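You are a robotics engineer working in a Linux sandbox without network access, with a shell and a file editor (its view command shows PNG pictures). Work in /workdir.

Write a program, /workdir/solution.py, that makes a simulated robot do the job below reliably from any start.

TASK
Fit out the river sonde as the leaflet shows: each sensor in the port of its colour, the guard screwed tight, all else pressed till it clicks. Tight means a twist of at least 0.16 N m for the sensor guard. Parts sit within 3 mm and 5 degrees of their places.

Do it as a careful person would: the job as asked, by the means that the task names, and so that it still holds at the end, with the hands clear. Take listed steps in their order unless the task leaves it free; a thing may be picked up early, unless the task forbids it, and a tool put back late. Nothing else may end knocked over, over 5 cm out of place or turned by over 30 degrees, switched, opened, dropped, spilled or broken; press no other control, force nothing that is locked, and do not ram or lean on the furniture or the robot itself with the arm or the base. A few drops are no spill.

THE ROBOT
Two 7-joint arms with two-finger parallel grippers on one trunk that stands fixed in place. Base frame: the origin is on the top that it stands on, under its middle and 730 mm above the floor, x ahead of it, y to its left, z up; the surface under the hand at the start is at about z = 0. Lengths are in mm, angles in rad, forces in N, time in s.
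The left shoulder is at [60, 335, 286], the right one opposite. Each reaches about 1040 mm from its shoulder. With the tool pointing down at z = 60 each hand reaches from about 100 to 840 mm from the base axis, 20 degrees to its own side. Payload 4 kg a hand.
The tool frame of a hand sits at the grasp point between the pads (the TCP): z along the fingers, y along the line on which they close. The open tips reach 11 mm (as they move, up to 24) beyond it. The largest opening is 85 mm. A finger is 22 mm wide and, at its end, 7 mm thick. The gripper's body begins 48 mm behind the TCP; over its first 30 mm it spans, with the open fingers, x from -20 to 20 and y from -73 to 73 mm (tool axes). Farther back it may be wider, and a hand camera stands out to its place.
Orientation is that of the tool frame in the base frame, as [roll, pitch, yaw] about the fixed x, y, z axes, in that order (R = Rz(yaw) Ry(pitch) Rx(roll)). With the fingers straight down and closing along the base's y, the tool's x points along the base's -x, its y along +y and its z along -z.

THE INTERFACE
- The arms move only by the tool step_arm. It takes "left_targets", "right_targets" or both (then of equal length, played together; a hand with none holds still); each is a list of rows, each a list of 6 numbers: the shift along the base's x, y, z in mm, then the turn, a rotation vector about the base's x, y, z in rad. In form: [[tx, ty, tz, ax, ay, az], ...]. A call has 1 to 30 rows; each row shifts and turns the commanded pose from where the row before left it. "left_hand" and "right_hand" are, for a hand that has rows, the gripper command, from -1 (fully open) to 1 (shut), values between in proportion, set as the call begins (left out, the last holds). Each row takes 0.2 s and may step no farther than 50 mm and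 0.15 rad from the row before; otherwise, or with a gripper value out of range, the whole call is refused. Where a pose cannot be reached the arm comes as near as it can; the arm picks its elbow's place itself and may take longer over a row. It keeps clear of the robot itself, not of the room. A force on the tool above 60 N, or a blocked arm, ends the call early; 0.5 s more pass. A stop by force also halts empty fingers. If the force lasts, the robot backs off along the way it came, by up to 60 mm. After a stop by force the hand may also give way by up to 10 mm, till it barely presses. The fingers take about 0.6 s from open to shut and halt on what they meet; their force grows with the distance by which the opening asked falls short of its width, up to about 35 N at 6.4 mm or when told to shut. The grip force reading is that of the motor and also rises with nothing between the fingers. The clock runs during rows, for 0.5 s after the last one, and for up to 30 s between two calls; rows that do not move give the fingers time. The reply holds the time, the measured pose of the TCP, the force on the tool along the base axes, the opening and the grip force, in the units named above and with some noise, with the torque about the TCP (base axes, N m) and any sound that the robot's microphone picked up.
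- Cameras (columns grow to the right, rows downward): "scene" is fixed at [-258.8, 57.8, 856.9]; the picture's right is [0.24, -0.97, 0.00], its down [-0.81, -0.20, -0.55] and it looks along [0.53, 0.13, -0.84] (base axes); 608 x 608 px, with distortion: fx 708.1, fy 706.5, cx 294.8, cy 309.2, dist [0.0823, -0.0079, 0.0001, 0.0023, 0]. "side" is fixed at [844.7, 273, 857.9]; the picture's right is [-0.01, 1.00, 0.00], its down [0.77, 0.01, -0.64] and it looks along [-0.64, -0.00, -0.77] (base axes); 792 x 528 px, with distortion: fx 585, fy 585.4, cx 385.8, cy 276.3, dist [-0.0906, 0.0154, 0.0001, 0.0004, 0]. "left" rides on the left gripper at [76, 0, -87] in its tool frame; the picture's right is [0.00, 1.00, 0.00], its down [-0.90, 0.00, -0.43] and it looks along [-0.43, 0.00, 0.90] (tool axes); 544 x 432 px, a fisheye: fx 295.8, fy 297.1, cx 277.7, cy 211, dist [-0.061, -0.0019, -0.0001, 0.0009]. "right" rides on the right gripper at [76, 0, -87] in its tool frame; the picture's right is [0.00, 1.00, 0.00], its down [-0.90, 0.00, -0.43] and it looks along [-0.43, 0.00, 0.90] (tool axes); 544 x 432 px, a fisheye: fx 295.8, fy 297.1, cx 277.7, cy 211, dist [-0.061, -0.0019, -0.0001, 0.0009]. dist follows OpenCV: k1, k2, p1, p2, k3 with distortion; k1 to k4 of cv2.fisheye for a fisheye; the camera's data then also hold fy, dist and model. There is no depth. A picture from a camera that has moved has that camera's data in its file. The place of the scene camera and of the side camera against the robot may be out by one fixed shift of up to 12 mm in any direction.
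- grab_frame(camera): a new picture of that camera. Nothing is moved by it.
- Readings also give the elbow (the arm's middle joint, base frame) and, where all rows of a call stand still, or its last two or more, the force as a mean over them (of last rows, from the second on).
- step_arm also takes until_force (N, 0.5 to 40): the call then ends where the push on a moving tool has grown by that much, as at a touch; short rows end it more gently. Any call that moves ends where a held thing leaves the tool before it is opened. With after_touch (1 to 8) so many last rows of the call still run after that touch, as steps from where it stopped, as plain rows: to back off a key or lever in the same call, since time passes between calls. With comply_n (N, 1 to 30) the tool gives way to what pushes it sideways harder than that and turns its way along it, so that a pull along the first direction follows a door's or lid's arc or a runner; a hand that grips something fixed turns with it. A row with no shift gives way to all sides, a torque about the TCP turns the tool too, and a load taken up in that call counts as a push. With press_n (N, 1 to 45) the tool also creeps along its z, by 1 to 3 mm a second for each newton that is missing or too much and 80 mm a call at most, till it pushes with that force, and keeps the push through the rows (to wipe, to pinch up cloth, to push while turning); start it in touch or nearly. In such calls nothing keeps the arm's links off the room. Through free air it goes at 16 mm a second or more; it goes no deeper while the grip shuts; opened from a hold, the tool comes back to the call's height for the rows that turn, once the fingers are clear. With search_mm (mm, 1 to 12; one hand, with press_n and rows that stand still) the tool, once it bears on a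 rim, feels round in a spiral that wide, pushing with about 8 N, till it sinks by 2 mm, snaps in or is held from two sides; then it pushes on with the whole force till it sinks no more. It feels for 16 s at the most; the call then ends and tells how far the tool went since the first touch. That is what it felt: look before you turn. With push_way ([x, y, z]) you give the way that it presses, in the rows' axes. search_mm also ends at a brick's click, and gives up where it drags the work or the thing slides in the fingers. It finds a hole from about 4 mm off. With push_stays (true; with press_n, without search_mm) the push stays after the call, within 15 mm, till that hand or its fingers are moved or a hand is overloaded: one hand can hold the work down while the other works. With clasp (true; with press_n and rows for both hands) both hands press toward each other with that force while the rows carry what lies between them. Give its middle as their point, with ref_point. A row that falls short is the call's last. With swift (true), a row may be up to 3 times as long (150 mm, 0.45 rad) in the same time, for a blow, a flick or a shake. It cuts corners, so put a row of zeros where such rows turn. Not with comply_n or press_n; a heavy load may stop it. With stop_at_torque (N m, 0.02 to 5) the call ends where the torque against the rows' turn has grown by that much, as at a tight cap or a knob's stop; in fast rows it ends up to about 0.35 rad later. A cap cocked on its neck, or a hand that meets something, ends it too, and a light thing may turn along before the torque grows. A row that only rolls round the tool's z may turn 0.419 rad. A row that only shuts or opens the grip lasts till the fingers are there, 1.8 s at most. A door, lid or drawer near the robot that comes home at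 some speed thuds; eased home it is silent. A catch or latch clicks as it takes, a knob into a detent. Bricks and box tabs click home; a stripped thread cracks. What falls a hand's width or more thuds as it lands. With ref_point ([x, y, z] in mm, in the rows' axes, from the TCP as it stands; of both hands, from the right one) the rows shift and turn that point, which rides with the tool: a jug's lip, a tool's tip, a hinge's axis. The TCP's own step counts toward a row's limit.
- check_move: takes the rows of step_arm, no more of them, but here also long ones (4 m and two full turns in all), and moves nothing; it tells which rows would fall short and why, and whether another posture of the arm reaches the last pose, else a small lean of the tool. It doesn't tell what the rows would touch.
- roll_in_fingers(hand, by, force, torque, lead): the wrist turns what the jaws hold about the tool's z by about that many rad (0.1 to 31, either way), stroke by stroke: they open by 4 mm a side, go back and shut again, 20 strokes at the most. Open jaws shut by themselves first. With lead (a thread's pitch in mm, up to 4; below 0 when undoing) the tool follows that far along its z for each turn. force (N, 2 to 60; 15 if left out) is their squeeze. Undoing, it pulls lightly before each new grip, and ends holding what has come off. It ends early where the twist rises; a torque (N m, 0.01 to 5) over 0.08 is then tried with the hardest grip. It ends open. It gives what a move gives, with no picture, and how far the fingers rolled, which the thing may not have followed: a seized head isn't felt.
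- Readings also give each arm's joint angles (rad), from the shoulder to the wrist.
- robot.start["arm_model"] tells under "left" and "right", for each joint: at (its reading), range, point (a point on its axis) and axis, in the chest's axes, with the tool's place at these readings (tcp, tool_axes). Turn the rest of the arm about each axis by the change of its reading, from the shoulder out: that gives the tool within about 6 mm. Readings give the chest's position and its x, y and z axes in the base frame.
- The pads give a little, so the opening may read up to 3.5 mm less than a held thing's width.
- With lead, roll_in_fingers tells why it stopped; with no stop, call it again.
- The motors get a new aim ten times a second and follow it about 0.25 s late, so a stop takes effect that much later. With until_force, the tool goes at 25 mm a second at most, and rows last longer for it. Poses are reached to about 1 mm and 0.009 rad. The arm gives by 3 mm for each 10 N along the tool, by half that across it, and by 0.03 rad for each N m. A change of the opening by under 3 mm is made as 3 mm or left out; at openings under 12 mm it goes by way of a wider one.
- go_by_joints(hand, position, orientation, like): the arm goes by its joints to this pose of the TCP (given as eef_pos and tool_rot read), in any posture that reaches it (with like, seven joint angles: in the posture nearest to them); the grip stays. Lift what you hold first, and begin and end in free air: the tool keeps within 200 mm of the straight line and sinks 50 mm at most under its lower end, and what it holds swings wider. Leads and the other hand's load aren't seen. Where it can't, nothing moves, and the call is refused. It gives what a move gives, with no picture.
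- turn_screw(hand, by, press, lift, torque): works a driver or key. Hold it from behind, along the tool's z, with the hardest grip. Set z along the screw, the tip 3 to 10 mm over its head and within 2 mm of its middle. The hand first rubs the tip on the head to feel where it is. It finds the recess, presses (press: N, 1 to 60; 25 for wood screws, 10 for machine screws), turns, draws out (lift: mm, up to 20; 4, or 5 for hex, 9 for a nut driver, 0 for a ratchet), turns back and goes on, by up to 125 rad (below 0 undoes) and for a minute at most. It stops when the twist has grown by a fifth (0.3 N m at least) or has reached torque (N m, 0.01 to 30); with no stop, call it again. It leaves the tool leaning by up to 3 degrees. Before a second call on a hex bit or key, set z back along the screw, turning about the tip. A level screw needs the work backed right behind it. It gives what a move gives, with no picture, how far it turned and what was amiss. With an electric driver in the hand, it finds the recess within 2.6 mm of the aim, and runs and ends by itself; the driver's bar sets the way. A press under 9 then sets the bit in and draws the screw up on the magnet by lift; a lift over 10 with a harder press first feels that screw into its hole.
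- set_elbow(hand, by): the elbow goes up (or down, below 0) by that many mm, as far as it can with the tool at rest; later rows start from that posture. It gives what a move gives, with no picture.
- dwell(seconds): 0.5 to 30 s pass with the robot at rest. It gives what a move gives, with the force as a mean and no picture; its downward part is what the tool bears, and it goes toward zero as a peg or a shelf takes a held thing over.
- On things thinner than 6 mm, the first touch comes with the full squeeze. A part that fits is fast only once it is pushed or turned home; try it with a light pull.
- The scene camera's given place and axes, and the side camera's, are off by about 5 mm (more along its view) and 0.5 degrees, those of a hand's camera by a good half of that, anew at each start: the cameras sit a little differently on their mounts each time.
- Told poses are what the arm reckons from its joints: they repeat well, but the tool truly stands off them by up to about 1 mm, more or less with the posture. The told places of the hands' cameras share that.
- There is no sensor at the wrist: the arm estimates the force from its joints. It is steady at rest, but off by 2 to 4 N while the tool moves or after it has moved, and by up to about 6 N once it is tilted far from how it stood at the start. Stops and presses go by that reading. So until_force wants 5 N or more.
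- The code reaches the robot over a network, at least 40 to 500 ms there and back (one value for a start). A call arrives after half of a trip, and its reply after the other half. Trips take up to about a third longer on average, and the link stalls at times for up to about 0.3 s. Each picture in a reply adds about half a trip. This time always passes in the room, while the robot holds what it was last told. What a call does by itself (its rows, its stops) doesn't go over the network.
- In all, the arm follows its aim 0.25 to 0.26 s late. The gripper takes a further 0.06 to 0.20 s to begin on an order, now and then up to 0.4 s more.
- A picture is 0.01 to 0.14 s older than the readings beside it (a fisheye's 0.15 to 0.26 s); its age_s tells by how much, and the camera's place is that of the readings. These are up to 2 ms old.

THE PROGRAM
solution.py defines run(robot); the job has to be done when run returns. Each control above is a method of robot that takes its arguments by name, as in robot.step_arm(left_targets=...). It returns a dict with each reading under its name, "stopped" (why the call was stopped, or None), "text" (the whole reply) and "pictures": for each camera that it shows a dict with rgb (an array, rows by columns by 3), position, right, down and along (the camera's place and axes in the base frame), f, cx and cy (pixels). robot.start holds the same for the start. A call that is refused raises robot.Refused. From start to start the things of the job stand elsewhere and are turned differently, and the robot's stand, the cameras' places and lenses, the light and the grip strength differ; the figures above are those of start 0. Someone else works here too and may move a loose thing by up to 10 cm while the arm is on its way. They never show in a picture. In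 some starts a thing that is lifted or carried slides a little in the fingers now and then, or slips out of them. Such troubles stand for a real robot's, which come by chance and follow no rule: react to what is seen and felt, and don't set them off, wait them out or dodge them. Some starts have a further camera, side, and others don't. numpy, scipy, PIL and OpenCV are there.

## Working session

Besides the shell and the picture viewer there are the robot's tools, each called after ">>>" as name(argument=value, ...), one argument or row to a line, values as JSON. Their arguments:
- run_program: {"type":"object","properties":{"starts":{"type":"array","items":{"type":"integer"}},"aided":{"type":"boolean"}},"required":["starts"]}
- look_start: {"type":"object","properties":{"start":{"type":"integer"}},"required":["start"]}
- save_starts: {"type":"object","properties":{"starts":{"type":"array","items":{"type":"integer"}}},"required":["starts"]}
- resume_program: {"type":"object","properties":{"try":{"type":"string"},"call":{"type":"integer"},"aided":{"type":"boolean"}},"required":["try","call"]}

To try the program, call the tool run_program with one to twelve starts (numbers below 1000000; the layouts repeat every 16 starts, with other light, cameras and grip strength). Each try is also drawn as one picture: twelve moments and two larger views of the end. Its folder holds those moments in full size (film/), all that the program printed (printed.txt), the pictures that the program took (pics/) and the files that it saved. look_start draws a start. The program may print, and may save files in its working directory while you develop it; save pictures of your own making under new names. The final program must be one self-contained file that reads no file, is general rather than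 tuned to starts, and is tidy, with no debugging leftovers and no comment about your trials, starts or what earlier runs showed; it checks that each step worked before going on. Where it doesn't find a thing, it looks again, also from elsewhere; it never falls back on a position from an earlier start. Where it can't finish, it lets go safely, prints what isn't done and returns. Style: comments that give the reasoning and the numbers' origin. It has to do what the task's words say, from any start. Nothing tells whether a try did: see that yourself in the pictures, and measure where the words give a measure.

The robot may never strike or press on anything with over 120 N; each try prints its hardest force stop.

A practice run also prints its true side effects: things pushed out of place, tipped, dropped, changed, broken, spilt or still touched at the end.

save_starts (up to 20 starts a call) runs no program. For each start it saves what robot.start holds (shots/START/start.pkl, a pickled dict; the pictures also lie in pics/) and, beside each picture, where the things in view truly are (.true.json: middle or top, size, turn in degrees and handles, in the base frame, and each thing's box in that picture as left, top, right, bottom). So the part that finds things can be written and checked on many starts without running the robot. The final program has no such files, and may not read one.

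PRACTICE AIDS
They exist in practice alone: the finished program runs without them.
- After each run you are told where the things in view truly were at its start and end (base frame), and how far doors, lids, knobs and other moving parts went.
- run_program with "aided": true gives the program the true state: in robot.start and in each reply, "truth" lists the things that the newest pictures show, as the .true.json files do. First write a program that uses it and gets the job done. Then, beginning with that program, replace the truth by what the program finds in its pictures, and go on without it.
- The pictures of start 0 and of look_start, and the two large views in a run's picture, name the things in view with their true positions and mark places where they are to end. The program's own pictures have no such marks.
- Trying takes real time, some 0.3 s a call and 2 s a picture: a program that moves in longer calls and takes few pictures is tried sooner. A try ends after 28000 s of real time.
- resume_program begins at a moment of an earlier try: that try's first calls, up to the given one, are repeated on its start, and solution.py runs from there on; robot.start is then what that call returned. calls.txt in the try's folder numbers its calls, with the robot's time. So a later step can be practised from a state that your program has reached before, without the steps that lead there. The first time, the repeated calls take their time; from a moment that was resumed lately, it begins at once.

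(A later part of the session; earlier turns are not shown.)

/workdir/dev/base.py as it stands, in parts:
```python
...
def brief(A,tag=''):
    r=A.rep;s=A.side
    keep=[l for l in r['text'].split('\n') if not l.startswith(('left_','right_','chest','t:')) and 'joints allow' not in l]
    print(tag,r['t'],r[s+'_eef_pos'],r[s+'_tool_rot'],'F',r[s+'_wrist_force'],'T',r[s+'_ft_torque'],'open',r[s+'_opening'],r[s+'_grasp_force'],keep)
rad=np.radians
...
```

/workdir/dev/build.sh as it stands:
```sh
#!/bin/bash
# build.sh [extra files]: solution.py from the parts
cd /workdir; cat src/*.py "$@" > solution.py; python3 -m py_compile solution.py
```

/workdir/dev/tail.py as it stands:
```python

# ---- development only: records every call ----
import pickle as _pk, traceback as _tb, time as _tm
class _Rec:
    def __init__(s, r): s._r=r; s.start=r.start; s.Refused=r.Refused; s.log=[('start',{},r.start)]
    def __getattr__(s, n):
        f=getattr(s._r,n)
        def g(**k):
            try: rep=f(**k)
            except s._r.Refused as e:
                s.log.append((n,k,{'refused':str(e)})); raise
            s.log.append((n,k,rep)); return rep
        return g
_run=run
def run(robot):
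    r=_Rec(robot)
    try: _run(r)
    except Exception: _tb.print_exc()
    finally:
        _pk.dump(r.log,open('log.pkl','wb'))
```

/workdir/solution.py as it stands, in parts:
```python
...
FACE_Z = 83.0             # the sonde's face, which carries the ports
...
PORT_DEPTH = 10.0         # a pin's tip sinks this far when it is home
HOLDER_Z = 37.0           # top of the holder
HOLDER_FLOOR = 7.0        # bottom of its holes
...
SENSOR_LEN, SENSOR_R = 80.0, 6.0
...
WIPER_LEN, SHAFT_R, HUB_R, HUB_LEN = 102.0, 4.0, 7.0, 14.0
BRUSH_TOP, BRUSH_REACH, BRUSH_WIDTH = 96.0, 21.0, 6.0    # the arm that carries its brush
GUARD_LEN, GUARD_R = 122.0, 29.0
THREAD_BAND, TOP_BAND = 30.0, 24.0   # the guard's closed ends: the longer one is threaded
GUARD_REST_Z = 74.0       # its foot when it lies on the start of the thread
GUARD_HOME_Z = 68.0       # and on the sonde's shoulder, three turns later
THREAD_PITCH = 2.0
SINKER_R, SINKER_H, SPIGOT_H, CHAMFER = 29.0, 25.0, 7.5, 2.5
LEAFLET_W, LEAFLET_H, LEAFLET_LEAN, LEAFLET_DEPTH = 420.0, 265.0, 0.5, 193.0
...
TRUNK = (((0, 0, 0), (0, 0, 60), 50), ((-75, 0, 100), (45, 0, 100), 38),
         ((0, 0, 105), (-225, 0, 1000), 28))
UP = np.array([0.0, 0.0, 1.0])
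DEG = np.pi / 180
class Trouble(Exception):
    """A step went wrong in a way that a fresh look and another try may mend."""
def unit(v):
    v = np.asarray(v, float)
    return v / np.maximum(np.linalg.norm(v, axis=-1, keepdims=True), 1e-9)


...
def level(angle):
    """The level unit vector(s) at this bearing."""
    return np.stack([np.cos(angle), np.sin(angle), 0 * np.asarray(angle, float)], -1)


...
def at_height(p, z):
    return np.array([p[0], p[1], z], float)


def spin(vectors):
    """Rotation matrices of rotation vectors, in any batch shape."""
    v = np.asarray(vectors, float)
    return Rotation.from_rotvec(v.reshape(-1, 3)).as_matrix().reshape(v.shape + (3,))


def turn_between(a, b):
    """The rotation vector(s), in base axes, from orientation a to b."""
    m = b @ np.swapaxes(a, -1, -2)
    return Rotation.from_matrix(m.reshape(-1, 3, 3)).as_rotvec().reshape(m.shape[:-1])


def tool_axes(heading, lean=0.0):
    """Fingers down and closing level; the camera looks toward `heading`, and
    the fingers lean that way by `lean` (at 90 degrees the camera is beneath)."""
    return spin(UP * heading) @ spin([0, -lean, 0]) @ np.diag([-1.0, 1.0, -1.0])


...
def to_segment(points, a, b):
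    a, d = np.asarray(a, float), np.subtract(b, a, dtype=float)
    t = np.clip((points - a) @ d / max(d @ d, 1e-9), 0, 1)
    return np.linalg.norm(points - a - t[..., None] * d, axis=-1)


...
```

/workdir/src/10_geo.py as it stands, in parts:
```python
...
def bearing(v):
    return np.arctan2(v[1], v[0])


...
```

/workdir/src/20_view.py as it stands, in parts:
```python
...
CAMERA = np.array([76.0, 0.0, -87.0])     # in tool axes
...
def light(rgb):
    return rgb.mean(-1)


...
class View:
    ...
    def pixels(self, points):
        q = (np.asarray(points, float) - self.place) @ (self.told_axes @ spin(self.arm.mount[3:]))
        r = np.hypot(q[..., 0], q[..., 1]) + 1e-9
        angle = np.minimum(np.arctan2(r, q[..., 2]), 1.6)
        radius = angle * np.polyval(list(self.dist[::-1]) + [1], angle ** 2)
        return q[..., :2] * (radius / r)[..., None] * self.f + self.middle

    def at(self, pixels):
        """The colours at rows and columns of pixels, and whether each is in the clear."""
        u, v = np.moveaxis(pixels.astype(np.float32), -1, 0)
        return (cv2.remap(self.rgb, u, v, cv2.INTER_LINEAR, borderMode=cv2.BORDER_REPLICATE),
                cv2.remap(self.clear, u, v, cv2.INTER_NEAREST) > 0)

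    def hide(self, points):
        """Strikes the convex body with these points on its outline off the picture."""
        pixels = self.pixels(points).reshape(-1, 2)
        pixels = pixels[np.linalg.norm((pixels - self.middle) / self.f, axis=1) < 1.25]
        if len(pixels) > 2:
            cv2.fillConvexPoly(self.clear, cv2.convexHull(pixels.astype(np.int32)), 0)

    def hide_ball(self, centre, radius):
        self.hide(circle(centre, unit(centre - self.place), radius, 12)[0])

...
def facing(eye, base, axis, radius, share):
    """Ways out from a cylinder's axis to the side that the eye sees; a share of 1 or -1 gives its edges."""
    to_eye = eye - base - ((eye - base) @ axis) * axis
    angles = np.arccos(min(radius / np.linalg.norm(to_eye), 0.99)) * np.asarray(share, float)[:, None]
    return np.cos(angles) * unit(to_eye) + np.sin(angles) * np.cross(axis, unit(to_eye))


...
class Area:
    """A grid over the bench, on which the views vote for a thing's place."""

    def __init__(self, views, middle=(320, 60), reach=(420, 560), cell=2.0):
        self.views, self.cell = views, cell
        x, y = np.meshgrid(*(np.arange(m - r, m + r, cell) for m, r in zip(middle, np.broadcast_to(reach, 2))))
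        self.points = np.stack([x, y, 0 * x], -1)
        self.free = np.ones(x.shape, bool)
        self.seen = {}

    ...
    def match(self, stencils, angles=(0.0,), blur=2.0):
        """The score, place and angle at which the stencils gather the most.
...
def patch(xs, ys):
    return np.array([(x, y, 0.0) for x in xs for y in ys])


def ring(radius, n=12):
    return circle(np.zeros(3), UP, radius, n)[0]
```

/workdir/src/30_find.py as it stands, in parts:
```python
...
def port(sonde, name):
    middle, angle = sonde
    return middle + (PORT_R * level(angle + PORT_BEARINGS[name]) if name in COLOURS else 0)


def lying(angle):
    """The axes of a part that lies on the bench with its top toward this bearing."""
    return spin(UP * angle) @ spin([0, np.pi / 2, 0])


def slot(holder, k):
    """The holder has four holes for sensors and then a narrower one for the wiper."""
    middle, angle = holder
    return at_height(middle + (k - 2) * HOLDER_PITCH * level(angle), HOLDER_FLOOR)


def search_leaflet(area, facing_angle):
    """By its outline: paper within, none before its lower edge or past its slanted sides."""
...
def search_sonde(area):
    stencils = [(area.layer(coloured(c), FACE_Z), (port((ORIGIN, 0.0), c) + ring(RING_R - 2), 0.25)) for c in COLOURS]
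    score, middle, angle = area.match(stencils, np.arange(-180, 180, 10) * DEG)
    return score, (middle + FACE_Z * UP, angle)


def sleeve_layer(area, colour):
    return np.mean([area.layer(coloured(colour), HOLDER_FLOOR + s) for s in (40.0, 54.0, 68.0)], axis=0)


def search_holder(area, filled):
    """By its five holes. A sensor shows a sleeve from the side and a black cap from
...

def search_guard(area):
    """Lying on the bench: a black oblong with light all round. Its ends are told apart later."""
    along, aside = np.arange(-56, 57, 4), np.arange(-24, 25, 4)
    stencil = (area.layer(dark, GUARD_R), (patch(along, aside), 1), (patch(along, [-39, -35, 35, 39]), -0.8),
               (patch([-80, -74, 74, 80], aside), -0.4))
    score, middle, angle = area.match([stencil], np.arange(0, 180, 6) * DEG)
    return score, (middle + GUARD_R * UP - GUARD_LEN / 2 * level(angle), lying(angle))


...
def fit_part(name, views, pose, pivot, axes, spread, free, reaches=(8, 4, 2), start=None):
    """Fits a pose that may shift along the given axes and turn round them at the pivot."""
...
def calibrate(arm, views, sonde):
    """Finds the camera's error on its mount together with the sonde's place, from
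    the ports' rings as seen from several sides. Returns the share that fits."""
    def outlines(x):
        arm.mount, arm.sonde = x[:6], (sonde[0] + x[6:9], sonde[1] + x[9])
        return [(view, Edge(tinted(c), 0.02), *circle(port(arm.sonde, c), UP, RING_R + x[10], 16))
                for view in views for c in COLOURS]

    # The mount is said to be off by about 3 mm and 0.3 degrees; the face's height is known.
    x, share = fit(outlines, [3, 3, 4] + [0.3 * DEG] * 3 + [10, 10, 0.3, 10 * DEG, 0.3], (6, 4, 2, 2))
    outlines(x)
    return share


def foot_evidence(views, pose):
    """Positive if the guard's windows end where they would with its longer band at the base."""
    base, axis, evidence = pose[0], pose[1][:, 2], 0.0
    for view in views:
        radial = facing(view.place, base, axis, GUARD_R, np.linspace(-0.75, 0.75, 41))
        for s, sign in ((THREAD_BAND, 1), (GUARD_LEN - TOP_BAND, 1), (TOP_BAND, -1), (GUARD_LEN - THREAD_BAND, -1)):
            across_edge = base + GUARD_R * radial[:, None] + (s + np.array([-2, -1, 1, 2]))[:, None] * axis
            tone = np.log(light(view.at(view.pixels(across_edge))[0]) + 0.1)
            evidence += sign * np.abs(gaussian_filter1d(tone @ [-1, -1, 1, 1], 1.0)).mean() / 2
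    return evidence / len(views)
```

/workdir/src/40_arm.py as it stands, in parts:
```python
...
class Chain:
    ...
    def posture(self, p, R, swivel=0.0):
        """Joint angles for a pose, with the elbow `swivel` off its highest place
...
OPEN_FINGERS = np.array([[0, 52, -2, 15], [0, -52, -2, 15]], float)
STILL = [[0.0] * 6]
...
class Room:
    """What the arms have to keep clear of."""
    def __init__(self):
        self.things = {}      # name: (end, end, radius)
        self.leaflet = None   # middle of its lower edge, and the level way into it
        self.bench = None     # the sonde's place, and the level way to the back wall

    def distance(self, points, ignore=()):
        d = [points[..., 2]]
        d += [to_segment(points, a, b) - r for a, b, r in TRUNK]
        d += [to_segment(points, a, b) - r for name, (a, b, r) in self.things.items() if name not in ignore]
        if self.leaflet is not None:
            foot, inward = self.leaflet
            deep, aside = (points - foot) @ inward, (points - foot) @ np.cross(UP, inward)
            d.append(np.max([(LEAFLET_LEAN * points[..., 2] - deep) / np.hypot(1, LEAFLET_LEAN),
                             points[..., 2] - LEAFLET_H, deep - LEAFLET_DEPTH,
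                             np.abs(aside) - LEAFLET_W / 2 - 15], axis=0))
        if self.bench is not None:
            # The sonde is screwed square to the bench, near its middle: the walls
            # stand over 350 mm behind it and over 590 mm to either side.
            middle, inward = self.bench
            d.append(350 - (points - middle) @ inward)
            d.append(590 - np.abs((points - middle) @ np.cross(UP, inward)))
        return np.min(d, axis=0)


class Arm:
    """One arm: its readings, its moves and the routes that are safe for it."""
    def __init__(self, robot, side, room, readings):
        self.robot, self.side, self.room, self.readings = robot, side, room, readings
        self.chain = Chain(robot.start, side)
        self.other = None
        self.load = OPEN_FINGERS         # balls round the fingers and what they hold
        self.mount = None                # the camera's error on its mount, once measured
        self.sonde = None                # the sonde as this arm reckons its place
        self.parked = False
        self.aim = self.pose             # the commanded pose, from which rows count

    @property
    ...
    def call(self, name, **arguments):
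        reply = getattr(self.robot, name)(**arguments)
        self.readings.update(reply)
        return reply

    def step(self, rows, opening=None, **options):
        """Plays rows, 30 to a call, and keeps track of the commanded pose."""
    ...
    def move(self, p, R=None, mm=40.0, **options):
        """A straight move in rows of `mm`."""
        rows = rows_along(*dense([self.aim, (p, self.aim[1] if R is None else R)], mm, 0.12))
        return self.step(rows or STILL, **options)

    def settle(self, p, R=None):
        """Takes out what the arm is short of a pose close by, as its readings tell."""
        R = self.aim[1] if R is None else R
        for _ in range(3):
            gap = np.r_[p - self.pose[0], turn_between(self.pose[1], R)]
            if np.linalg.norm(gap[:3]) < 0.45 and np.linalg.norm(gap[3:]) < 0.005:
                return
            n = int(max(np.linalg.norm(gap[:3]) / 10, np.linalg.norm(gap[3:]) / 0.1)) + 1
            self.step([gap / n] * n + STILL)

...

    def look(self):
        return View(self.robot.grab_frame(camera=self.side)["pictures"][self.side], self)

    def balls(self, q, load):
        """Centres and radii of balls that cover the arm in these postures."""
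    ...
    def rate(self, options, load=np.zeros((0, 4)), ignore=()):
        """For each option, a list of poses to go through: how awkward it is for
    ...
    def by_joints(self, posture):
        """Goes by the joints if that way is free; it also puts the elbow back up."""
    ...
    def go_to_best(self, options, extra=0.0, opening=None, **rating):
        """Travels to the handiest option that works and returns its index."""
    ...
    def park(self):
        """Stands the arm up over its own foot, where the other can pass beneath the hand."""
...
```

```bash
cd /workdir; python - <<'E'
s=open('src/40_arm.py').read()
s=s.replace("# name: (end, end, radius)","# name: (end, end, radius, top), an upright body round a line on the bench")
s=s.replace("""        d += [to_segment(points, a, b) - r for name, (a, b, r) in self.things.items() if name not in ignore]
""","""        for name, (a, b, radius, top) in self.things.items():
            if name not in ignore:
                aside, over = to_segment(points[..., :2], a[:2], b[:2]) - radius, points[..., 2] - top
                d.append(np.where((aside > 0) & (over > 0), np.hypot(aside, over), np.maximum(aside, over)))
""")
s=s.replace("self.mount = None                # the camera's error on its mount, once measured","self.mount = np.zeros(6)         # the camera's error on its mount: shift and turn, in its own axes")
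s=s.replace("        self.parked = False\n        self.aim = self.pose  ","        self.parked = False\n        self.clicked = False             # whether a click was heard since this was last cleared\n        self.aim = self.pose  ")
s=s.replace("        self.readings.update(reply)\n        return reply","        self.readings.update(reply)\n        self.clicked |= any(word in str(reply.get(\"heard\")) for word in (\"snap\", \"click\"))\n        return reply")
s=s.replace('''    def settle(self''','''    def creep(self, p, force=8.0, mm=5.0):
        """A slow straight move that ends at a touch; says whether there was one.
        A stop comes 0.25 s late and the arm gives 0.3 mm/N, so 1.5 mm rows overshoot by 6 N."""
        return bool(self.move(p, mm=mm, until_force=force)["stopped"])

    def settle(self''')
s=s.replace('''    def look(self):
        return View''','''    def look(self):
        """A picture is up to 0.26 s old and the arm lags as much, so it rests first."""
        self.step(STILL)
        return View''')
open('src/40_arm.py','w').write(s)
E
cat > src/50_job.py <<'E'


# --------------------------------------------------------------------------
# The job. A hold is a part's pose in the tool's axes.
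# --------------------------------------------------------------------------
# length, radius; where along it the pads take it and how far beyond the TCP that point then is;
# the openings before the grip and after letting go; the lift that frees it; the height
# of its base when put on, and on the way there, over all that is on the sonde by then.
Part = namedtuple("Part", "length radius grip_at pads wide release lift seat above")
PIN_SEAT = FACE_Z - PORT_DEPTH
GUARD_TOP_Z = GUARD_HOME_Z + GUARD_LEN
PARTS = {colour: Part(SENSOR_LEN, SENSOR_R, 68, 13, 32, 24, 120, PIN_SEAT, 170) for colour in COLOURS}
PARTS["wiper"] = Part(WIPER_LEN, HUB_R, 95, 13, 36, 30, 120, PIN_SEAT, 170)
PARTS["guard"] = Part(GUARD_LEN, GUARD_R, 68, 4, 85, 85, 150, GUARD_REST_Z, 195)
PARTS["sinker"] = Part(SINKER_H, SINKER_R, 16, 14.5, 85, 80, 110, GUARD_TOP_Z - SPIGOT_H, 215)
HOVER = 80.0      # the look before a grip is taken this far over it, clear of the tallest neighbour
EXACT = 1e-3      # the spread of what a fit is not to change


def label(name):
    return name + " sensor" if name in COLOURS else name


def finger_points(opening):
    """Points on the fingers, 22 mm wide and 7 thick; the tips draw back as they open."""
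    tip = np.interp(opening, [30, 58, 85], [24, 19.5, 11])
    return np.array([(x, side * (opening / 2 + y), tip - z) for x in np.linspace(-11, 11, 5)
                     for side in (1, -1) for y in (0, 7) for z in (0, 8, 16, 24, 38)])


def in_hand(tool, pose):
    return tool[1].T @ (pose[0] - tool[0]), tool[1].T @ pose[1]


def in_room(tool, hold):
    return tool[0] + tool[1] @ hold[0], tool[1] @ hold[1]


def tool_for(pose, hold):
    R = pose[1] @ hold[1].T
    return pose[0] - R @ hold[0], R


def raised(pose, mm):
    return pose[0] + mm * UP, pose[1]


def backed(pose, mm):
    return pose[0] - mm * pose[1][:, 2], pose[1]


def camera_on(target, distance, heading, lean):
    """The tool pose that shows a point in the clear middle of the picture, 12 degrees off the fingers."""
    R = tool_axes(heading, lean)
    return target - R @ (CAMERA + distance * np.array([-np.sin(12 * DEG), 0, np.cos(12 * DEG)])), R


def holds_for(name):
    """The ways to take a part, each with how little it is liked. The tool may
    lean, which widens the arm's reach, and may stand off a sensor's middle, which
    keeps the fingers off its neighbours on the sonde."""
    part = PARTS[name]
    if name == "guard":
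        # It lies when taken and stands when put on. With the camera toward the foot and
        # the fingers leaning that way too, the hand then stays over all loose things.
        ways = [(lean, 0, shift) for lean in (75, 60) for shift in (0, -12, 12)]
    else:
        ways = [(lean, x, 0) for lean in (0, 15, -15, 30) for x in ((0, 4, -4) if name in COLOURS else (0,))]
    for lean, x, shift in ways:
        axes = tool_axes(np.pi if name == "wiper" else 0.0, lean * DEG).T    # the brush points at the camera
        dislike = abs(lean - ways[0][0]) / 50 + abs(x) / 40 + abs(shift) / 60
        yield dislike, (np.array([x, 0, part.pads]) - (part.grip_at + shift) * axes[:, 2], axes)


class Job:
    def __init__(self, robot):
        self.room, readings = Room(), dict(robot.start)
        self.arms = right, left = [Arm(robot, side, self.room, readings) for side in ("right", "left")]
        right.other, left.other = left, right
        self.arm = right          # the one at work; the other is parked meanwhile
        self.sonde = None
        self.holder, self.slots = None, []
        self.loose = {}           # the parts still on the bench, and where each was last seen
        self.hold = None          # of the part in the hand
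        self.source = None        # the tool's pose where it took that part
        self.done = []

    # ---- Looking round ----------------------------------------------------

    def use(self, arm):
        arm.other.park()
        self.arm = arm

    def look_at(self, arm, target, distance, leans=(0, 15, -15), unlike=()):
        """A picture of a point, from a side other than those of the given views."""
        self.use(arm)
        options = [[camera_on(target, distance, heading * DEG, lean * DEG)]
                   for lean in leans for heading in range(0, 360, 20)]
        extra = [0.2 * (k // 18) + sum(max(option[0][1][:, 1] @ view.tool[1][:, 1] + 0.3, 0) for view in unlike)
                 for k, option in enumerate(options)]
        arm.go_to_best(options, np.array(extra), opening=85, load=OPEN_FINGERS)
        return arm.look()

    def views_of(self, target, distance=380):
        """Two more pictures of a point, by the arm on its side or else by the other."""
        views = []
        for arm in sorted(self.arms, key=lambda arm: np.linalg.norm(arm.chain.shoulder - target)
                          - 150 * (arm is self.arm)):
            try:
                while len(views) < 2:
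                    views.append(self.look_at(arm, target, distance, unlike=views))
            except Trouble:
                pass
        return views

    def area(self, views, *window, **options):
        """A grid for these views, with the trunk and the leaflet's drawings struck off them."""
        for view in views:
            for a, b, radius in TRUNK:
                for centre in np.linspace(a, b, int(np.linalg.norm(np.subtract(b, a)) / radius) + 2):
                    view.hide_ball(centre, radius + 8)
            if self.room.leaflet is not None:
                foot, inward = self.room.leaflet
                slope = np.linspace(-4, LEAFLET_H + 5, 8)[:, None] * (UP + LEAFLET_LEAN * inward)
                strips = np.linspace(-1, 1, 11)[:, None] * (LEAFLET_W / 2 + 6) * np.cross(UP, inward)
                for a, b in zip(strips, strips[1:]):
                    view.hide(foot + np.vstack([slope + a, slope + b]))
        area = Area(views, *window, **options)
        if self.sonde is not None:
            area.free &= np.linalg.norm((area.points - self.sonde[0])[..., :2], axis=-1) > 35
        return area

    def first_look(self):
        """Finds what is fixed or tall, the sonde and the leaflet, from well over both."""
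        for arm in self.arms:
            arm.move(at_height(arm.aim[0], max(arm.aim[0][2], LEAFLET_H + 85)), opening=85)
        # The cameras face each other across the space that both arms can reach.
        lookouts = [camera_on(np.array([260, y, 0.0]), 450, heading * DEG, -10 * DEG)
                    for y, heading in ((-175, 90), (265, -90))]
        waiting = dict(zip(self.arms, lookouts))
        for arm in self.arms * 2:
            if arm in waiting and arm.by_joints(arm.chain.posture(*waiting[arm])):
                del waiting[arm]
        views = [arm.look() for arm in self.arms]
        for x, y in ((300, 0), (350, 200), (350, -200), (450, 0), (None, None)):
            score, sonde = search_sonde(self.area(views))
            if score > 0.3:
                score, leaflet = search_leaflet(self.area(views, cell=4), sonde[1])
                if score > 0.45:
                    break
            if x is None:
                raise Trouble("the sonde and its leaflet were not found")
            views += self.views_of(np.array([x, y, 0.0]), 480)
        self.room.leaflet, self.room.bench = leaflet, (sonde[0], level(sonde[1]))
        self.note_sonde(sonde)
        return views

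    def note_sonde(self, sonde):
        self.sonde, middle = sonde, sonde[0]
        plate = 20 * level(sonde[1] + np.pi / 2)
        self.room.things.update(plate=(middle - plate, middle + plate, 55, 12), clamp=(middle, middle, 46, 45),
                                sonde=(middle, middle, GUARD_R, FACE_Z))

    def measure_sonde(self, arm):
        """Each arm measures the ports for itself, while none is covered yet."""
        views = []
        for _ in range(3):
            for distance, leans in ((280, (0, -15)), (175, (0, 15)), (175, (0, 15)), (175, (25, 10))):
                views.append(self.look_at(arm, self.sonde[0], distance, leans, unlike=views[-3:]))
            arm.mount = np.zeros(6)
            score, sonde = search_sonde(Area(views[-4:], self.sonde[0][:2], 20, 25, cell=1))
            if score > 0.25 and calibrate(arm, views[-4:], sonde) > 0.7:
                self.note_sonde(arm.sonde)
                return views
        raise Trouble("the ports could not be measured")

    def note(self, name, pose):
        base, axis, part = pose[0], pose[1][:, 2], PARTS[name]
        top = base + part.length * axis
        if name == "wiper":
            top = top + (BRUSH_REACH - HUB_R) * pose[1][:, 0]
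        height = max(base[2], top[2]) + part.radius * np.hypot(axis[0], axis[1])
        inset = 0.6 * part.radius * axis      # rounded ends cover square ones well enough
        self.room.things[name] = (base + inset, top - inset, part.radius, height)
        if name not in self.done:
            self.loose[name] = pose

    def take_stock(self, views, *window):
        """Notes the loose parts that these views show, and returns their names."""
        area, found = self.area(views, *window), {}
        filled = [name in self.loose for name in self.slots] or [True] * 5
        score, holder = search_holder(area, filled)
        if score > 0.4:
            if not self.slots:
                self.slots = sort_sensors(area, holder) + ["wiper"]
            self.holder = holder
            self.room.things["holder"] = (slot(holder, 0), slot(holder, 4), 25, HOLDER_Z)
            found = {name: (slot(holder, k), spin(UP * (holder[1] + np.pi / 2)))
                     for k, name in enumerate(self.slots) if filled[k]}
        for name, search in (("guard", search_guard), ("sinker", search_sinker)):
            if name not in self.done:
                score, pose = search(area)
                if score > 0.42:
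                    found[name] = pose
        for name, pose in found.items():
            if name == "guard":
                pose = right_way_round(views, pose)[1]
            self.note(name, pose)
        return found

    def seek(self, name):
        """Looks for a part where it was last seen, then over the whole bench."""
        middle, views = at_height(self.sonde[0], 0), []
        places = [at_height(self.loose[name][0], 0)] if name in self.loose else []
        places += [middle + [x, y, 0] for x, y in ((0, 0), (0, -240), (0, 240), (140, 60), (-130, 0))]
        for place in places:
            views += self.views_of(place)
            if views and name in self.take_stock(views):
                return
        raise Trouble("the %s is nowhere to be seen" % label(name))

    def sight(self, name, view):
        """A part's exact pose, if it is still about where it was last seen."""
        pose, part = self.loose[name], PARTS[name]
        middle = pose[0] + part.length / 2 * pose[1][:, 2]
        area = Area([view], middle[:2], 18, part.length if name == "guard" else 32, cell=2 if name == "guard" else 1)
        search = {"wiper": search_wiper, "guard": search_guard, "sinker": search_sinker}.get(name)
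        score, pose = search(area) if search else search_sensor(area, name)
        turn = 0.15 if name in ("guard", "wiper") else EXACT
        share, pose, _ = fit_part(name, [view], pose, middle, np.eye(3), [4, 4, EXACT, EXACT, EXACT, turn], False, (4, 3, 2))
        print("sight", name, round(score, 2), round(share, 2), pose[0].round(1))
        if score < 0.3 or share < 0.25:
            raise Trouble("the %s is not where it was" % label(name))
        if name == "guard":
            pose = right_way_round([view], pose)[1]
        self.note(name, pose)
        return pose

    # ---- Taking a part ----------------------------------------------------

    def squeeze_cost(self, tools, opening, name):
        """What it counts against tool poses that their fingers come near other things."""
        points = np.array([p + finger_points(opening) @ R.T for p, R in tools])
        gap = self.room.distance(points, ignore=(name,)).min(-1)
        return np.where(gap > 1.2, np.clip(5 - gap, 0, None) / 4, np.inf)

    def seat(self, arm, name, angle):
        return at_height(port(arm.sonde, name), PARTS[name].seat), spin(UP * (arm.sonde[1] + angle))

    def ways_on(self, arm, name, hold):
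        """Turns of the part on the sonde, the tool's poses for each, and what speaks against them."""
        part = PARTS[name]
        angles = [0.0] if name == "wiper" else np.arange(0, 360, 15) * DEG
        tools = [tool_for(self.seat(arm, name, angle), hold) for angle in angles]
        options = [[raised(tool, part.above - part.seat), tool, backed(tool, 70)] for tool in tools]
        return angles, options, self.squeeze_cost(tools, part.release, name)

    def approach(self, name):
        """Picks the arm and the hold that suit both taking the part and putting it
        on, and goes over the part. Returns the hold and the turn of a round part."""
        part, pose, plans = PARTS[name], self.loose[name], []
        turns = [np.eye(3)] if name in ("guard", "wiper") else spin(np.arange(0, 360, 20)[:, None] * DEG * UP)
        for arm in self.arms:
            choices, options, extra = [], [], []
            for dislike, hold in holds_for(name):
                _, ways, against = self.ways_on(arm, name, hold)
                ways = [way for way, cost in zip(ways, against) if np.isfinite(cost)]
                if ways:
                    onward = (arm.rate(ways, ignore=(name,))[0] + against[np.isfinite(against)]).min()
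                    tools = [tool_for(self.taken(name, pose, turn), hold) for turn in turns]
                    choices += [(hold, turn) for turn in turns]
                    options += [[raised(tool, HOVER), tool, raised(tool, part.lift)] for tool in tools]
                    extra += list(dislike + onward + self.squeeze_cost(tools, part.wide, name))
            if options:
                best = (arm.rate(options, ignore=(name,))[0] + extra).min()
                plans.append((best + 0.4 * (arm is not self.arm), arm, choices, options, np.array(extra)))
        for cost, arm, choices, options, extra in sorted(plans, key=lambda plan: plan[0]):
            if np.isfinite(cost):
                try:
                    self.use(arm)
                    return choices[arm.go_to_best(options, extra, opening=85, ignore=(name,))]
                except Trouble:
                    pass
        raise Trouble("neither arm can take the %s" % label(name))

    @staticmethod
    def taken(name, pose, turn):
        """A part's pose with its free turn chosen. A lying guard's x points up, so the camera comes from above."""
        if name == "guard":
            return pose[0], pose[1] @ np.diag([1.0, 1.0, 1.0])
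        return pose[0], pose[1] @ turn

    def fetch(self, name):
        part = PARTS[name]
        for _ in range(3):
            hold, turn = self.approach(name)
            arm, planned = self.arm, self.loose[name]
            pose = self.sight(name, arm.look())
            pose = pose if name in ("guard", "wiper") else (pose[0], planned[1])
            self.loose[name] = pose
            if np.linalg.norm(turn_between(planned[1], pose[1])) < 20 * DEG:
                break
        tool = tool_for(self.taken(name, pose, turn), hold)
        # Someone may move it until the last moment, and a closer look is a better one.
        arm.move(*raised(tool, 55 if name == "guard" else 38), opening=part.wide)
        pivot = pose[0] + part.grip_at * pose[1][:, 2]
        spread = [2, 2, EXACT, EXACT, EXACT, 0.1 if name in ("guard", "wiper") else EXACT]
        share, pose, x = fit_part(name, [arm.look()], pose, pivot, np.eye(3), spread, False, (4, 3, 2))
        print("close", name, arm.side, round(share, 2), x.round(2))
        if share < 0.25:
            raise Trouble("the %s is not where it was" % label(name))
        pose = self.taken(name, pose, turn)
        tool = tool_for(pose, hold)
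        arm.settle(at_height(tool[0], arm.pose[0][2]), tool[1])
        if arm.creep(arm.aim[0] + tool[0] - arm.pose[0]):
            raise Trouble("the fingers met something on their way to the %s" % label(name))
        arm.settle(*tool)
        self.source, hold = arm.pose, in_hand(arm.pose, pose)
        if not self.has(name, arm.grip(0)):
            raise Trouble("the fingers missed the %s" % label(name))
        self.hold = squared(hold)
        del self.loose[name], self.room.things[name]
        along = np.linspace(0, part.length, int(part.length / part.radius) + 1)[:, None]
        arm.load = np.c_[hold[0] + along * hold[1][:, 2], np.full(len(along), part.radius + 4)]
        arm.look()
        arm.move(arm.aim[0] + part.lift * UP, mm=20)
        self.check_hold(name)

    @staticmethod
    def has(name, opening):
        """The pads give by up to 3.5 mm, and they reach 3 mm into the guard's windows."""
        return -7 < opening - 2 * PARTS[name].radius < 3

    def check_hold(self, name):
        if not self.has(name, self.arm.opening):
            raise Trouble("the %s slipped out of the fingers" % label(name))

    def measure_hold(self, name):
        """Sees how the part now sits: it can slide and turn only in the pads' plane, and spin."""
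        arm = self.arm
        view = arm.look()
        self.check_hold(name)
        pivot = view.tool[0] + PARTS[name].pads * view.tool[1][:, 2]
        spread = [3, 0.6, 3, EXACT, 5 * DEG, 0.3 if name == "wiper" else EXACT]
        share, pose, x = fit_part(name, [view], in_room(view.tool, self.hold), pivot, view.tool[1], spread, True, (6, 3, 2))
        print("hold", name, round(share, 2), x[:3].round(1), (x[3:] / DEG).round(1))
        if share > 0.3:
            self.hold = squared(in_hand(view.tool, pose))

    # ---- Putting it on ----------------------------------------------------

    def line_up(self, name, angle, z):
        """Brings the part upright over its place with its base at z, as it sits in the hand now."""
        self.measure_hold(name)
        base, axes = self.seat(self.arm, name, angle)
        self.arm.settle(*tool_for((at_height(base, z), axes), self.hold))

    def base_z(self):
        return in_room(self.arm.pose, self.hold)[0][2]

    def lower(self, z, force, mm):
        return self.arm.creep(self.arm.aim[0] + (z - self.base_z()) * UP, force, mm)

    def put_on(self, name):
        arm, part = self.arm, PARTS[name]
        angles, options, against = self.ways_on(arm, name, self.hold)
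        angle = angles[arm.go_to_best(options, against)]
        self.line_up(name, angle, part.above)
        # A part that misses its hole is stopped on the rim, this far over its seat.
        rim = SPIGOT_H if name == "sinker" else FACE_Z - part.seat
        if self.lower(part.seat + rim + 10, 8, 5):
            raise Trouble("the %s met something on its way down" % label(name))
        self.line_up(name, angle, part.seat + rim + 10)
        arm.clicked = False
        self.lower(part.seat - 5, 6, 1.5)
        print("touch", name, round(self.base_z() - part.seat, 1))
        if self.base_z() > part.seat + 0.6 * rim:
            arm.step(STILL * 5, press_n=12, search_mm=4, push_way=[0, 0, -1])
            self.lower(part.seat - 8, 6, 1.5)
            print("search", name, round(self.base_z() - part.seat, 1))
        self.check_hold(name)
        if self.base_z() > part.seat + 0.6 * rim:
            raise Trouble("the %s does not go in" % label(name))
        if name != "guard":
            for force in (22, 32):
                if not arm.clicked:
                    self.lower(part.seat - 20, force, 1.5)
            print("push", name, round(self.base_z() - part.seat, 1), arm.clicked)
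            if not arm.clicked:
                raise Trouble("the %s does not click" % label(name))
        self.done.append(name)
        self.note(name, self.seat(arm, name, angle))
        self.let_go(part.release)

    def let_go(self, opening):
        arm = self.arm
        arm.grip(opening)
        self.hold, arm.load = None, OPEN_FINGERS
        arm.move(*backed(arm.aim, 70))

    def guard_height(self, view):
        """Where the guard's foot is on the sonde, from its outline."""
        pose = at_height(self.arm.sonde[0], (GUARD_REST_Z + GUARD_HOME_Z) / 2), np.eye(3)
        share, pose, x = fit_part("guard", [view], pose, pose[0], np.eye(3), [0.3, 0.3, 6, EXACT, EXACT, EXACT], False)
        print("guard", round(share, 2), pose[0].round(1))
        return pose[0][2] if share > 0.25 else np.inf

    def screw(self):
        """Takes the guard by its top band from above and screws it down."""
        for arm in (self.arm, self.arm.other):
            grip = at_height(arm.sonde[0], GUARD_REST_Z + GUARD_LEN - 1)
            tools = [(grip, tool_axes(heading * DEG)) for heading in range(0, 360, 15)]
            options = [[raised(tool, 70), tool] for tool in tools]
            if np.isfinite(arm.rate(options, ignore=("guard",))[0].min()):
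                break
        self.use(arm)
        # The wrist has to roll both ways, so its last joint should be near its middle.
        roll = np.abs(arm.rate(options, ignore=("guard",))[1][:, 6])
        tool = tools[arm.go_to_best(options, roll / 2, opening=85, ignore=("guard",))]
        self.guard_height(arm.look())
        if arm.creep(tool[0]):
            raise Trouble("the fingers met the guard's rim")
        arm.settle(*tool)
        for _ in range(4):
            reply = arm.call("roll_in_fingers", hand=arm.side, by=31, torque=0.25, lead=THREAD_PITCH)
            print("roll", reply["stopped"], reply["text"][:150])
            if reply["stopped"]:
                break
        arm.aim = arm.pose
        arm.grip(0)
        reply = arm.step([[0, 0, 0, 0, 0, -0.02]] * 60, stop_at_torque=0.5)
        print("tight", reply["stopped"], reply[arm.side + "_ft_torque"])
        arm.grip(85)
        arm.move(*raised(arm.aim, 75))
        self.guard_height(arm.look())
        if not reply["stopped"]:
            raise Trouble("the guard does not come tight")

    # ---- The whole ----------------------------------------------------------

    def back_off(self, name):
        """After a trouble: straight up into free air, with the part or with open fingers."""
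        arm = self.arm
        if self.hold is not None and not self.has(name, arm.opening):
            self.hold, arm.load = None, OPEN_FINGERS
        if self.hold is None and name in PARTS:
            arm.grip(max(PARTS[name].wide, arm.opening))
        arm.move(at_height(arm.pose[0], max(arm.pose[0][2], 290)), mm=20)

    def attempt(self, name):
        for trial in range(3):
            try:
                if name == "screw":
                    return self.screw()
                if self.hold is None:
                    if trial or name not in self.loose:
                        self.seek(name)
                    self.fetch(name)
                return self.put_on(name)
            except Trouble as trouble:
                print("Trouble:", trouble)
                self.back_off(name)
        raise Trouble("the %s could not be fitted" % label(name))

    def work(self):
        views = self.first_look()
        for arm in self.arms[::-1]:
            views += self.measure_sonde(arm)
        self.take_stock(views)
        for name in COLOURS + ("wiper", "guard", "screw", "sinker"):
            self.attempt(name)
        self.arm.move(*raised(self.arm.aim, 60))


def squared(hold):
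    """The pads centre a round part between them and lay it along them, whatever was seen."""
    base, axes = hold
    axis = unit(axes[:, 2] * [1, 0, 1])
    return base * [1, 0, 1], spin(np.cross(axes[:, 2], axis)) @ axes


def run(robot):
    job = Job(robot)
    try:
        job.work()
        print("The sonde is fitted out.")
    except Trouble as trouble:
        print("Not done:", trouble)
E
python - <<'E'
s=open('/workdir/src/20_view.py').read()
a=s.index('    def __init__(self, views, middle');b=s.index('        self.seen = {}')
s=s[:a]+'''    def __init__(self, views, middle=(320, 60), reach=(420, 560), margin=0, cell=2.0):
        """A thing's middle is sought within `reach`; the grid goes on by `margin` for the rest of it."""
        self.views, self.cell = views, cell
        x, y = np.meshgrid(*(np.arange(-r - margin, r + margin, cell) for r in np.broadcast_to(reach, 2)))
        self.points = np.stack([x + middle[0], y + middle[1], 0 * x], -1)
        self.free = (np.abs(np.stack([x, y], -1)) <= reach).all(-1)
'''+s[b:]
open('/workdir/src/20_view.py','w').write(s)
s=open('/workdir/src/30_find.py').read()
s=s.replace('''def search_guard(area):''','''def sort_sensors(area, holder):
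    """Which colour stands in which of the holder's holes."""
    near = [np.linalg.norm((area.points - slot(holder, k))[..., :2], axis=-1) < 8 for k in range(4)]
    votes = {colour: [layer[cells].mean() for cells in near]
             for colour in COLOURS for layer in [sleeve_layer(area, colour)]}
    return list(max(itertools.permutations(COLOURS), key=lambda order: sum(votes[c][k] for k, c in enumerate(order))))


def search_sensor(area, colour):
    sleeve, cap = sleeve_layer(area, colour), area.layer(dark, HOLDER_FLOOR + SENSOR_LEN)
    score, place, _ = area.match([(sleeve, (ring(4), 0.7)), (cap, (ring(4), 0.3), (ring(9), -0.3))], blur=1)
    return score, (place + HOLDER_FLOOR * UP, np.eye(3))


def search_wiper(area):
    """A cream disc with a cream arm, and grey beside them."""
    hub, brush = (np.clip(area.layer(cream, HOLDER_FLOOR + s), -0.2, 0.7) for s in (WIPER_LEN, BRUSH_TOP))
    stencils = [(hub, (ring(4.5), 0.7), (ring(10), -0.7)),
                (brush, (patch(range(10, 21), [-1, 1]), 0.5), (patch(range(10, 21), [-6, 6]), -0.5))]
    score, place, angle = area.match(stencils, np.arange(-180, 180, 6) * DEG, blur=1)
    return score, (place + HOLDER_FLOOR * UP, spin(UP * angle))


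def search_guard(area):''')
s=s.replace('''(6, 4, 2, 2))''','''(12, 6, 3, 2))''')
a=s.index('def foot_evidence')
s=s[:a]+'''def right_way_round(views, pose):
    """The guard's pose with the longer band at its base, told by where its windows
    end, and how much better that fits than the other way round."""
    base, axis, evidence = pose[0], pose[1][:, 2], 0.0
    for view in views:
        radial = facing(view.place, base, axis, GUARD_R, np.linspace(-0.75, 0.75, 41))
        for s, sign in ((THREAD_BAND, 1), (GUARD_LEN - TOP_BAND, 1), (TOP_BAND, -1), (GUARD_LEN - THREAD_BAND, -1)):
            across_edge = base + GUARD_R * radial[:, None] + (s + np.array([-2, -1, 1, 2]))[:, None] * axis
            tone = np.log(light(view.at(view.pixels(across_edge))[0]) + 0.1)
            evidence += sign * np.abs(gaussian_filter1d(tone @ [-1, -1, 1, 1], 1.0)).mean() / (2 * len(views))
    if evidence < 0:
        pose = base + GUARD_LEN * axis, pose[1] @ np.diag([1.0, -1, -1])
    return abs(evidence), pose
'''
open('/workdir/src/30_find.py','w').write(s)
E
dev/build.sh; python - <<'E'
import sys;sys.path.insert(0,'/workdir')
import solution as S,numpy as np
np.set_printoptions(precision=2,suppress=True)
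pose=(np.array([200,0,29.]),S.lying(0.0))
print(pose[1])
for d,h in list(S.holds_for('guard'))[::3]:
    p,R=S.tool_for(pose,h);print(d,p,R[:,2],R[:,0], 'place',S.tool_for((np.array([0,0,74.]),np.eye(3)),h))
E
```

```text
[[ 0.  0.  1.]
 [ 0.  1.  0.]
 [-1.  0.  0.]]
0.0 [269.04   0.    32.86] [-0.26  0.   -0.97] [-0.97  0.    0.26] place (array([ -3.86,   0.  , 143.04]), array([[-0.26,  0.  ,  0.97],
       [ 0.  ,  1.  ,  0.  ],
       [-0.97,  0.  , -0.26]]))
0.3 [270.     0.    32.46] [-0.5   0.   -0.87] [-0.87  0.    0.5 ] place (array([ -3.46,   0.  , 144.  ]), array([[-0.5 ,  0.  ,  0.87],
       [ 0.  ,  1.  ,  0.  ],
       [-0.87,  0.  , -0.5 ]]))
```

```bash
cd /workdir; python - <<'E'
s=open('src/50_job.py').read()
a=s.index('    @staticmethod\n    def taken');b=s.index('    def fetch')
s=s[:a]+s[b:]
s=s.replace("self.taken(name, pose, turn), hold) for turn","(pose[0], pose[1] @ turn), hold) for turn")
s=s.replace("tool = tool_for(self.taken(name, pose, turn), hold)","tool = tool_for((pose[0], pose[1] @ turn), hold)")
s=s.replace("pose = self.taken(name, pose, turn)","pose = pose[0], pose[1] @ turn")
open('src/50_job.py','w').write(s)
s=open('src/30_find.py').read()
s=s.replace('''"""The axes of a part that lies on the bench with its top toward this bearing."""''','''"""The axes of a part that lies on the bench with its top toward this bearing and its x down."""''')
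open('src/30_find.py','w').write(s)
E
dev/build.sh dev/tail.py
```

```text
(no output)
```

>>> run_program(
  starts=[1,5],
  aided=true,
)

```text
start 1: the program ran to its end; ended at 375 s after 221 calls; force stops 0; side effects: sd wiper is still touched; picture: runs/013_start1/film.png
truly, at the start (base frame, mm): pH sensor middle [310.0, 187.0, 47.0], turned -68.0 degrees; conductivity sensor middle [280.0, 261.0, 47.0], turned -68.0 degrees; optical sensor middle [325.0, 150.0, 47.0], turned -68.0 degrees; turbidity sensor middle [295.0, 224.0, 47.0], turned -68.0 degrees; sensor wiper middle [347.0, 117.0, 58.0], turned -68.0 degrees; sensor guard middle [157.0, -95.0, 29.0], turned 34.0 degrees; steel sinker middle [374.0, -169.0, 13.0], turned 127.0 degrees; sonde leaflet middle [572.0, 60.0, 133.0], turned -91.0 degrees; sensor holder middle [310.0, 187.0, 19.0], turned -68.0 degrees
truly, at the end (base frame, mm): pH sensor middle [259.0, 41.0, 113.0], turned 175.0 degrees; conductivity sensor middle [259.0, 19.0, 113.0], turned -33.0 degrees; optical sensor middle [281.0, 19.0, 113.0], turned -145.0 degrees; turbidity sensor middle [281.0, 41.0, 113.0], turned -79.0 degrees; sensor wiper middle [267.0, 28.0, 234.0], turned -71.0 degrees; sensor guard middle [157.0, -95.0, 29.0], turned 34.0 degrees; steel sinker middle [374.0, -169.0, 13.0], turned 127.0 degrees; sensor holder middle [310.0, 187.0, 19.0], turned -68.0 degrees; sonde leaflet middle [572.0, 60.0, 133.0], turned -91.0 degrees
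sight yellow 0.89 1.0 [324.7 148.8   7. ]
close yellow right 0.96 [ 0.74 -0.61  0.    0.    0.    0.  ]
hold yellow 0.92 [-1.   0.5 -0.7] [ 0.   0.6 -0. ]
hold yellow 0.9 [0.5 0.6 0. ] [ 0.  -0.1 -0. ]
touch yellow 2.3
push yellow 1.0 True
sight red 0.83 0.94 [294.1 222.3   7. ]
close red right 0.94 [ 0.68 -0.17 -0.    0.    0.   -0.  ]
hold red 0.84 [-1.4 -0.1  0.9] [ 0.   0.8 -0. ]
hold red 0.85 [-0.1 -0.3  0.4] [0.  0.1 0. ]
touch red 8.8
search red 0.3
push red -1.0 True
sight blue 0.84 0.94 [309.3 185.2   7. ]
close blue right 0.9 [ 0.44  0.03  0.    0.   -0.    0.  ]
hold blue 0.92 [-0.6  0.8  0.3] [0.  0.9 0. ]
hold blue 0.67 [-0.4  1.   0.7] [ 0.   0.1 -0. ]
touch blue 9.2
search blue -0.6
push blue -0.6 True
sight green 0.64 0.9 [278.6 260.    7. ]
close green right 0.96 [-0.35 -0.35 -0.    0.    0.    0.  ]
hold green 0.89 [-1.   0.3  1.5] [0.  0.4 0. ]
hold green 0.85 [0.1 0.5 1.1] [ 0.  -0.2  0. ]
touch green 0.8
push green -0.5 True
sight wiper 0.58 0.81 [340.8 112.8   7. ]
close wiper right 0.65 [-0.49 -0.08  0.    0.    0.    0.  ]
hold wiper 0.55 [ 1.   0.1 -0.9] [-0.   4.1  1.4]
hold wiper 0.62 [ 1.  -0.6 -2.1] [0.  3.  3.6]
touch wiper 12.1
search wiper 10.5
Trouble: the wiper does not go in
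Trouble: the right arm finds no way there
Trouble: the right arm finds no way there
Not done: the wiper could not be fitted

start 5: the program ran to its end; ended at 392 s after 226 calls; force stops 0; side effects: sd wiper is still touched; picture: runs/013_start5/film.png
truly, at the start (base frame, mm): pH sensor middle [195.0, 330.0, 47.0], turned -98.0 degrees; conductivity sensor middle [207.0, 409.0, 47.0], turned -98.0 degrees; optical sensor middle [190.0, 291.0, 47.0], turned -98.0 degrees; turbidity sensor middle [201.0, 370.0, 47.0], turned -98.0 degrees; sensor wiper middle [192.0, 250.0, 58.0], turned -98.0 degrees; sensor guard middle [184.0, -26.0, 29.0], turned -178.0 degrees; steel sinker middle [198.0, -129.0, 13.0], turned -156.0 degrees; sonde leaflet middle [437.0, 183.0, 133.0], turned -79.0 degrees; seal packet middle [540.0, 540.0, 20.0], turned -86.0 degrees; sensor holder middle [195.0, 330.0, 19.0], turned -98.0 degrees
truly, at the end (base frame, mm): pH sensor middle [209.0, 91.0, 113.0], turned 37.0 degrees; conductivity sensor middle [209.0, 69.0, 113.0], turned 98.0 degrees; optical sensor middle [231.0, 69.0, 113.0], turned -75.0 degrees; turbidity sensor middle [231.0, 91.0, 113.0], turned 61.0 degrees; sensor wiper middle [225.0, 80.0, 235.0], turned -82.0 degrees; sensor guard middle [184.0, -26.0, 29.0], turned -178.0 degrees; steel sinker middle [198.0, -129.0, 13.0], turned -156.0 degrees; sonde leaflet middle [437.0, 183.0, 133.0], turned -79.0 degrees; sensor holder middle [195.0, 331.0, 19.0], turned -98.0 degrees
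sight yellow 0.76 0.94 [190.4 292.2   7. ]
close yellow right 0.92 [-0.06  0.5   0.   -0.   -0.    0.  ]
hold yellow 0.92 [-0.8 -1.   0.4] [0.  0.9 0. ]
hold yellow 0.9 [-0.2 -0.9 -0.1] [ 0. -0.  0.]
touch yellow 9.3
search yellow 0.7
push yellow -0.7 True
sight red 0.85 0.96 [202.1 370.7   7. ]
close red right 0.98 [-0.07  0.97  0.   -0.   -0.    0.  ]
hold red 0.89 [ 0.3 -0.1 -1.1] [ 0.   0.9 -0. ]
hold red 0.85 [ 0.2 -0.1 -0.3] [-0.  -0.3  0. ]
touch red 2.0
push red 0.8 True
sight blue 0.82 0.92 [195.5 330.9   7. ]
close blue right 0.94 [-0.58 -0.31  0.   -0.   -0.    0.  ]
hold blue 0.9 [-0.5  0.6 -0.7] [-0.   0.6 -0. ]
hold blue 0.74 [ 0.5  0.2 -0.5] [-0.  -0.2 -0. ]
touch blue 2.3
push blue 1.1 True
sight green 0.77 0.96 [206.3 408.6   7. ]
close green left 0.96 [-0.91 -0.73 -0.    0.   -0.   -0.  ]
hold green 0.67 [-2.   0.4 -0. ] [-0.   1.2 -0. ]
hold green 0.67 [-0.2  0.2  0.2] [ 0.   0.1 -0. ]
touch green 10.4
search green 1.9
push green 0.5 True
sight wiper 0.62 0.84 [186.2 251.8   7. ]
close wiper right 0.65 [-0.55  0.49 -0.   -0.    0.   -0.  ]
hold wiper 0.66 [-0.2 -0.  -0.6] [ 0.  -0.8 -0.3]
hold wiper 0.43 [ 1.8  0.2 -2.1] [ 0.   3.2 -3.9]
touch wiper 12.6
search wiper 10.4
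Trouble: the wiper does not go in
Trouble: the right arm finds no way there
Trouble: the right arm finds no way there
Not done: the wiper could not be fitted
```

```bash
cd /workdir; for f in runs/013*/printed.txt; do echo $f; cut -c1-220 $f; done
```

```text
runs/013_start1/printed.txt
sight yellow 0.89 1.0 [324.7 148.8   7. ]
close yellow right 0.96 [ 0.74 -0.61  0.    0.    0.    0.  ]
hold yellow 0.92 [-1.   0.5 -0.7] [ 0.   0.6 -0. ]
hold yellow 0.9 [0.5 0.6 0. ] [ 0.  -0.1 -0. ]
touch yellow 2.3
push yellow 1.0 True
sight red 0.83 0.94 [294.1 222.3   7. ]
close red right 0.94 [ 0.68 -0.17 -0.    0.    0.   -0.  ]
hold red 0.84 [-1.4 -0.1  0.9] [ 0.   0.8 -0. ]
hold red 0.85 [-0.1 -0.3  0.4] [0.  0.1 0. ]
touch red 8.8
search red 0.3
push red -1.0 True
sight blue 0.84 0.94 [309.3 185.2   7. ]
close blue right 0.9 [ 0.44  0.03  0.    0.   -0.    0.  ]
hold blue 0.92 [-0.6  0.8  0.3] [0.  0.9 0. ]
hold blue 0.67 [-0.4  1.   0.7] [ 0.   0.1 -0. ]
touch blue 9.2
search blue -0.6
push blue -0.6 True
sight green 0.64 0.9 [278.6 260.    7. ]
close green right 0.96 [-0.35 -0.35 -0.    0.    0.    0.  ]
hold green 0.89 [-1.   0.3  1.5] [0.  0.4 0. ]
hold green 0.85 [0.1 0.5 1.1] [ 0.  -0.2  0. ]
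touch green 0.8
push green -0.5 True
sight wiper 0.58 0.81 [340.8 112.8   7. ]
close wiper right 0.65 [-0.49 -0.08  0.    0.    0.    0.  ]
hold wiper 0.55 [ 1.   0.1 -0.9] [-0.   4.1  1.4]
hold wiper 0.62 [ 1.  -0.6 -2.1] [0.  3.  3.6]
touch wiper 12.1
search wiper 10.5
Trouble: the wiper does not go in
Trouble: the right arm finds no way there
Trouble: the right arm finds no way there
Not done: the wiper could not be fitted
runs/013_start5/printed.txt
sight yellow 0.76 0.94 [190.4 292.2   7. ]
close yellow right 0.92 [-0.06  0.5   0.   -0.   -0.    0.  ]
hold yellow 0.92 [-0.8 -1.   0.4] [0.  0.9 0. ]
hold yellow 0.9 [-0.2 -0.9 -0.1] [ 0. -0.  0.]
touch yellow 9.3
search yellow 0.7
push yellow -0.7 True
sight red 0.85 0.96 [202.1 370.7   7. ]
close red right 0.98 [-0.07  0.97  0.   -0.   -0.    0.  ]
hold red 0.89 [ 0.3 -0.1 -1.1] [ 0.   0.9 -0. ]
hold red 0.85 [ 0.2 -0.1 -0.3] [-0.  -0.3  0. ]
touch red 2.0
push red 0.8 True
sight blue 0.82 0.92 [195.5 330.9   7. ]
close blue right 0.94 [-0.58 -0.31  0.   -0.   -0.    0.  ]
hold blue 0.9 [-0.5  0.6 -0.7] [-0.   0.6 -0. ]
hold blue 0.74 [ 0.5  0.2 -0.5] [-0.  -0.2 -0. ]
touch blue 2.3
push blue 1.1 True
sight green 0.77 0.96 [206.3 408.6   7. ]
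close green left 0.96 [-0.91 -0.73 -0.    0.   -0.   -0.  ]
hold green 0.67 [-2.   0.4 -0. ] [-0.   1.2 -0. ]
hold green 0.67 [-0.2  0.2  0.2] [ 0.   0.1 -0. ]
touch green 10.4
search green 1.9
push green 0.5 True
sight wiper 0.62 0.84 [186.2 251.8   7. ]
close wiper right 0.65 [-0.55  0.49 -0.   -0.    0.   -0.  ]
hold wiper 0.66 [-0.2 -0.  -0.6] [ 0.  -0.8 -0.3]
hold wiper 0.43 [ 1.8  0.2 -2.1] [ 0.   3.2 -3.9]
touch wiper 12.6
search wiper 10.4
Trouble: the wiper does not go in
Trouble: the right arm finds no way there
Trouble: the right arm finds no way there
Not done: the wiper could not be fitted
```

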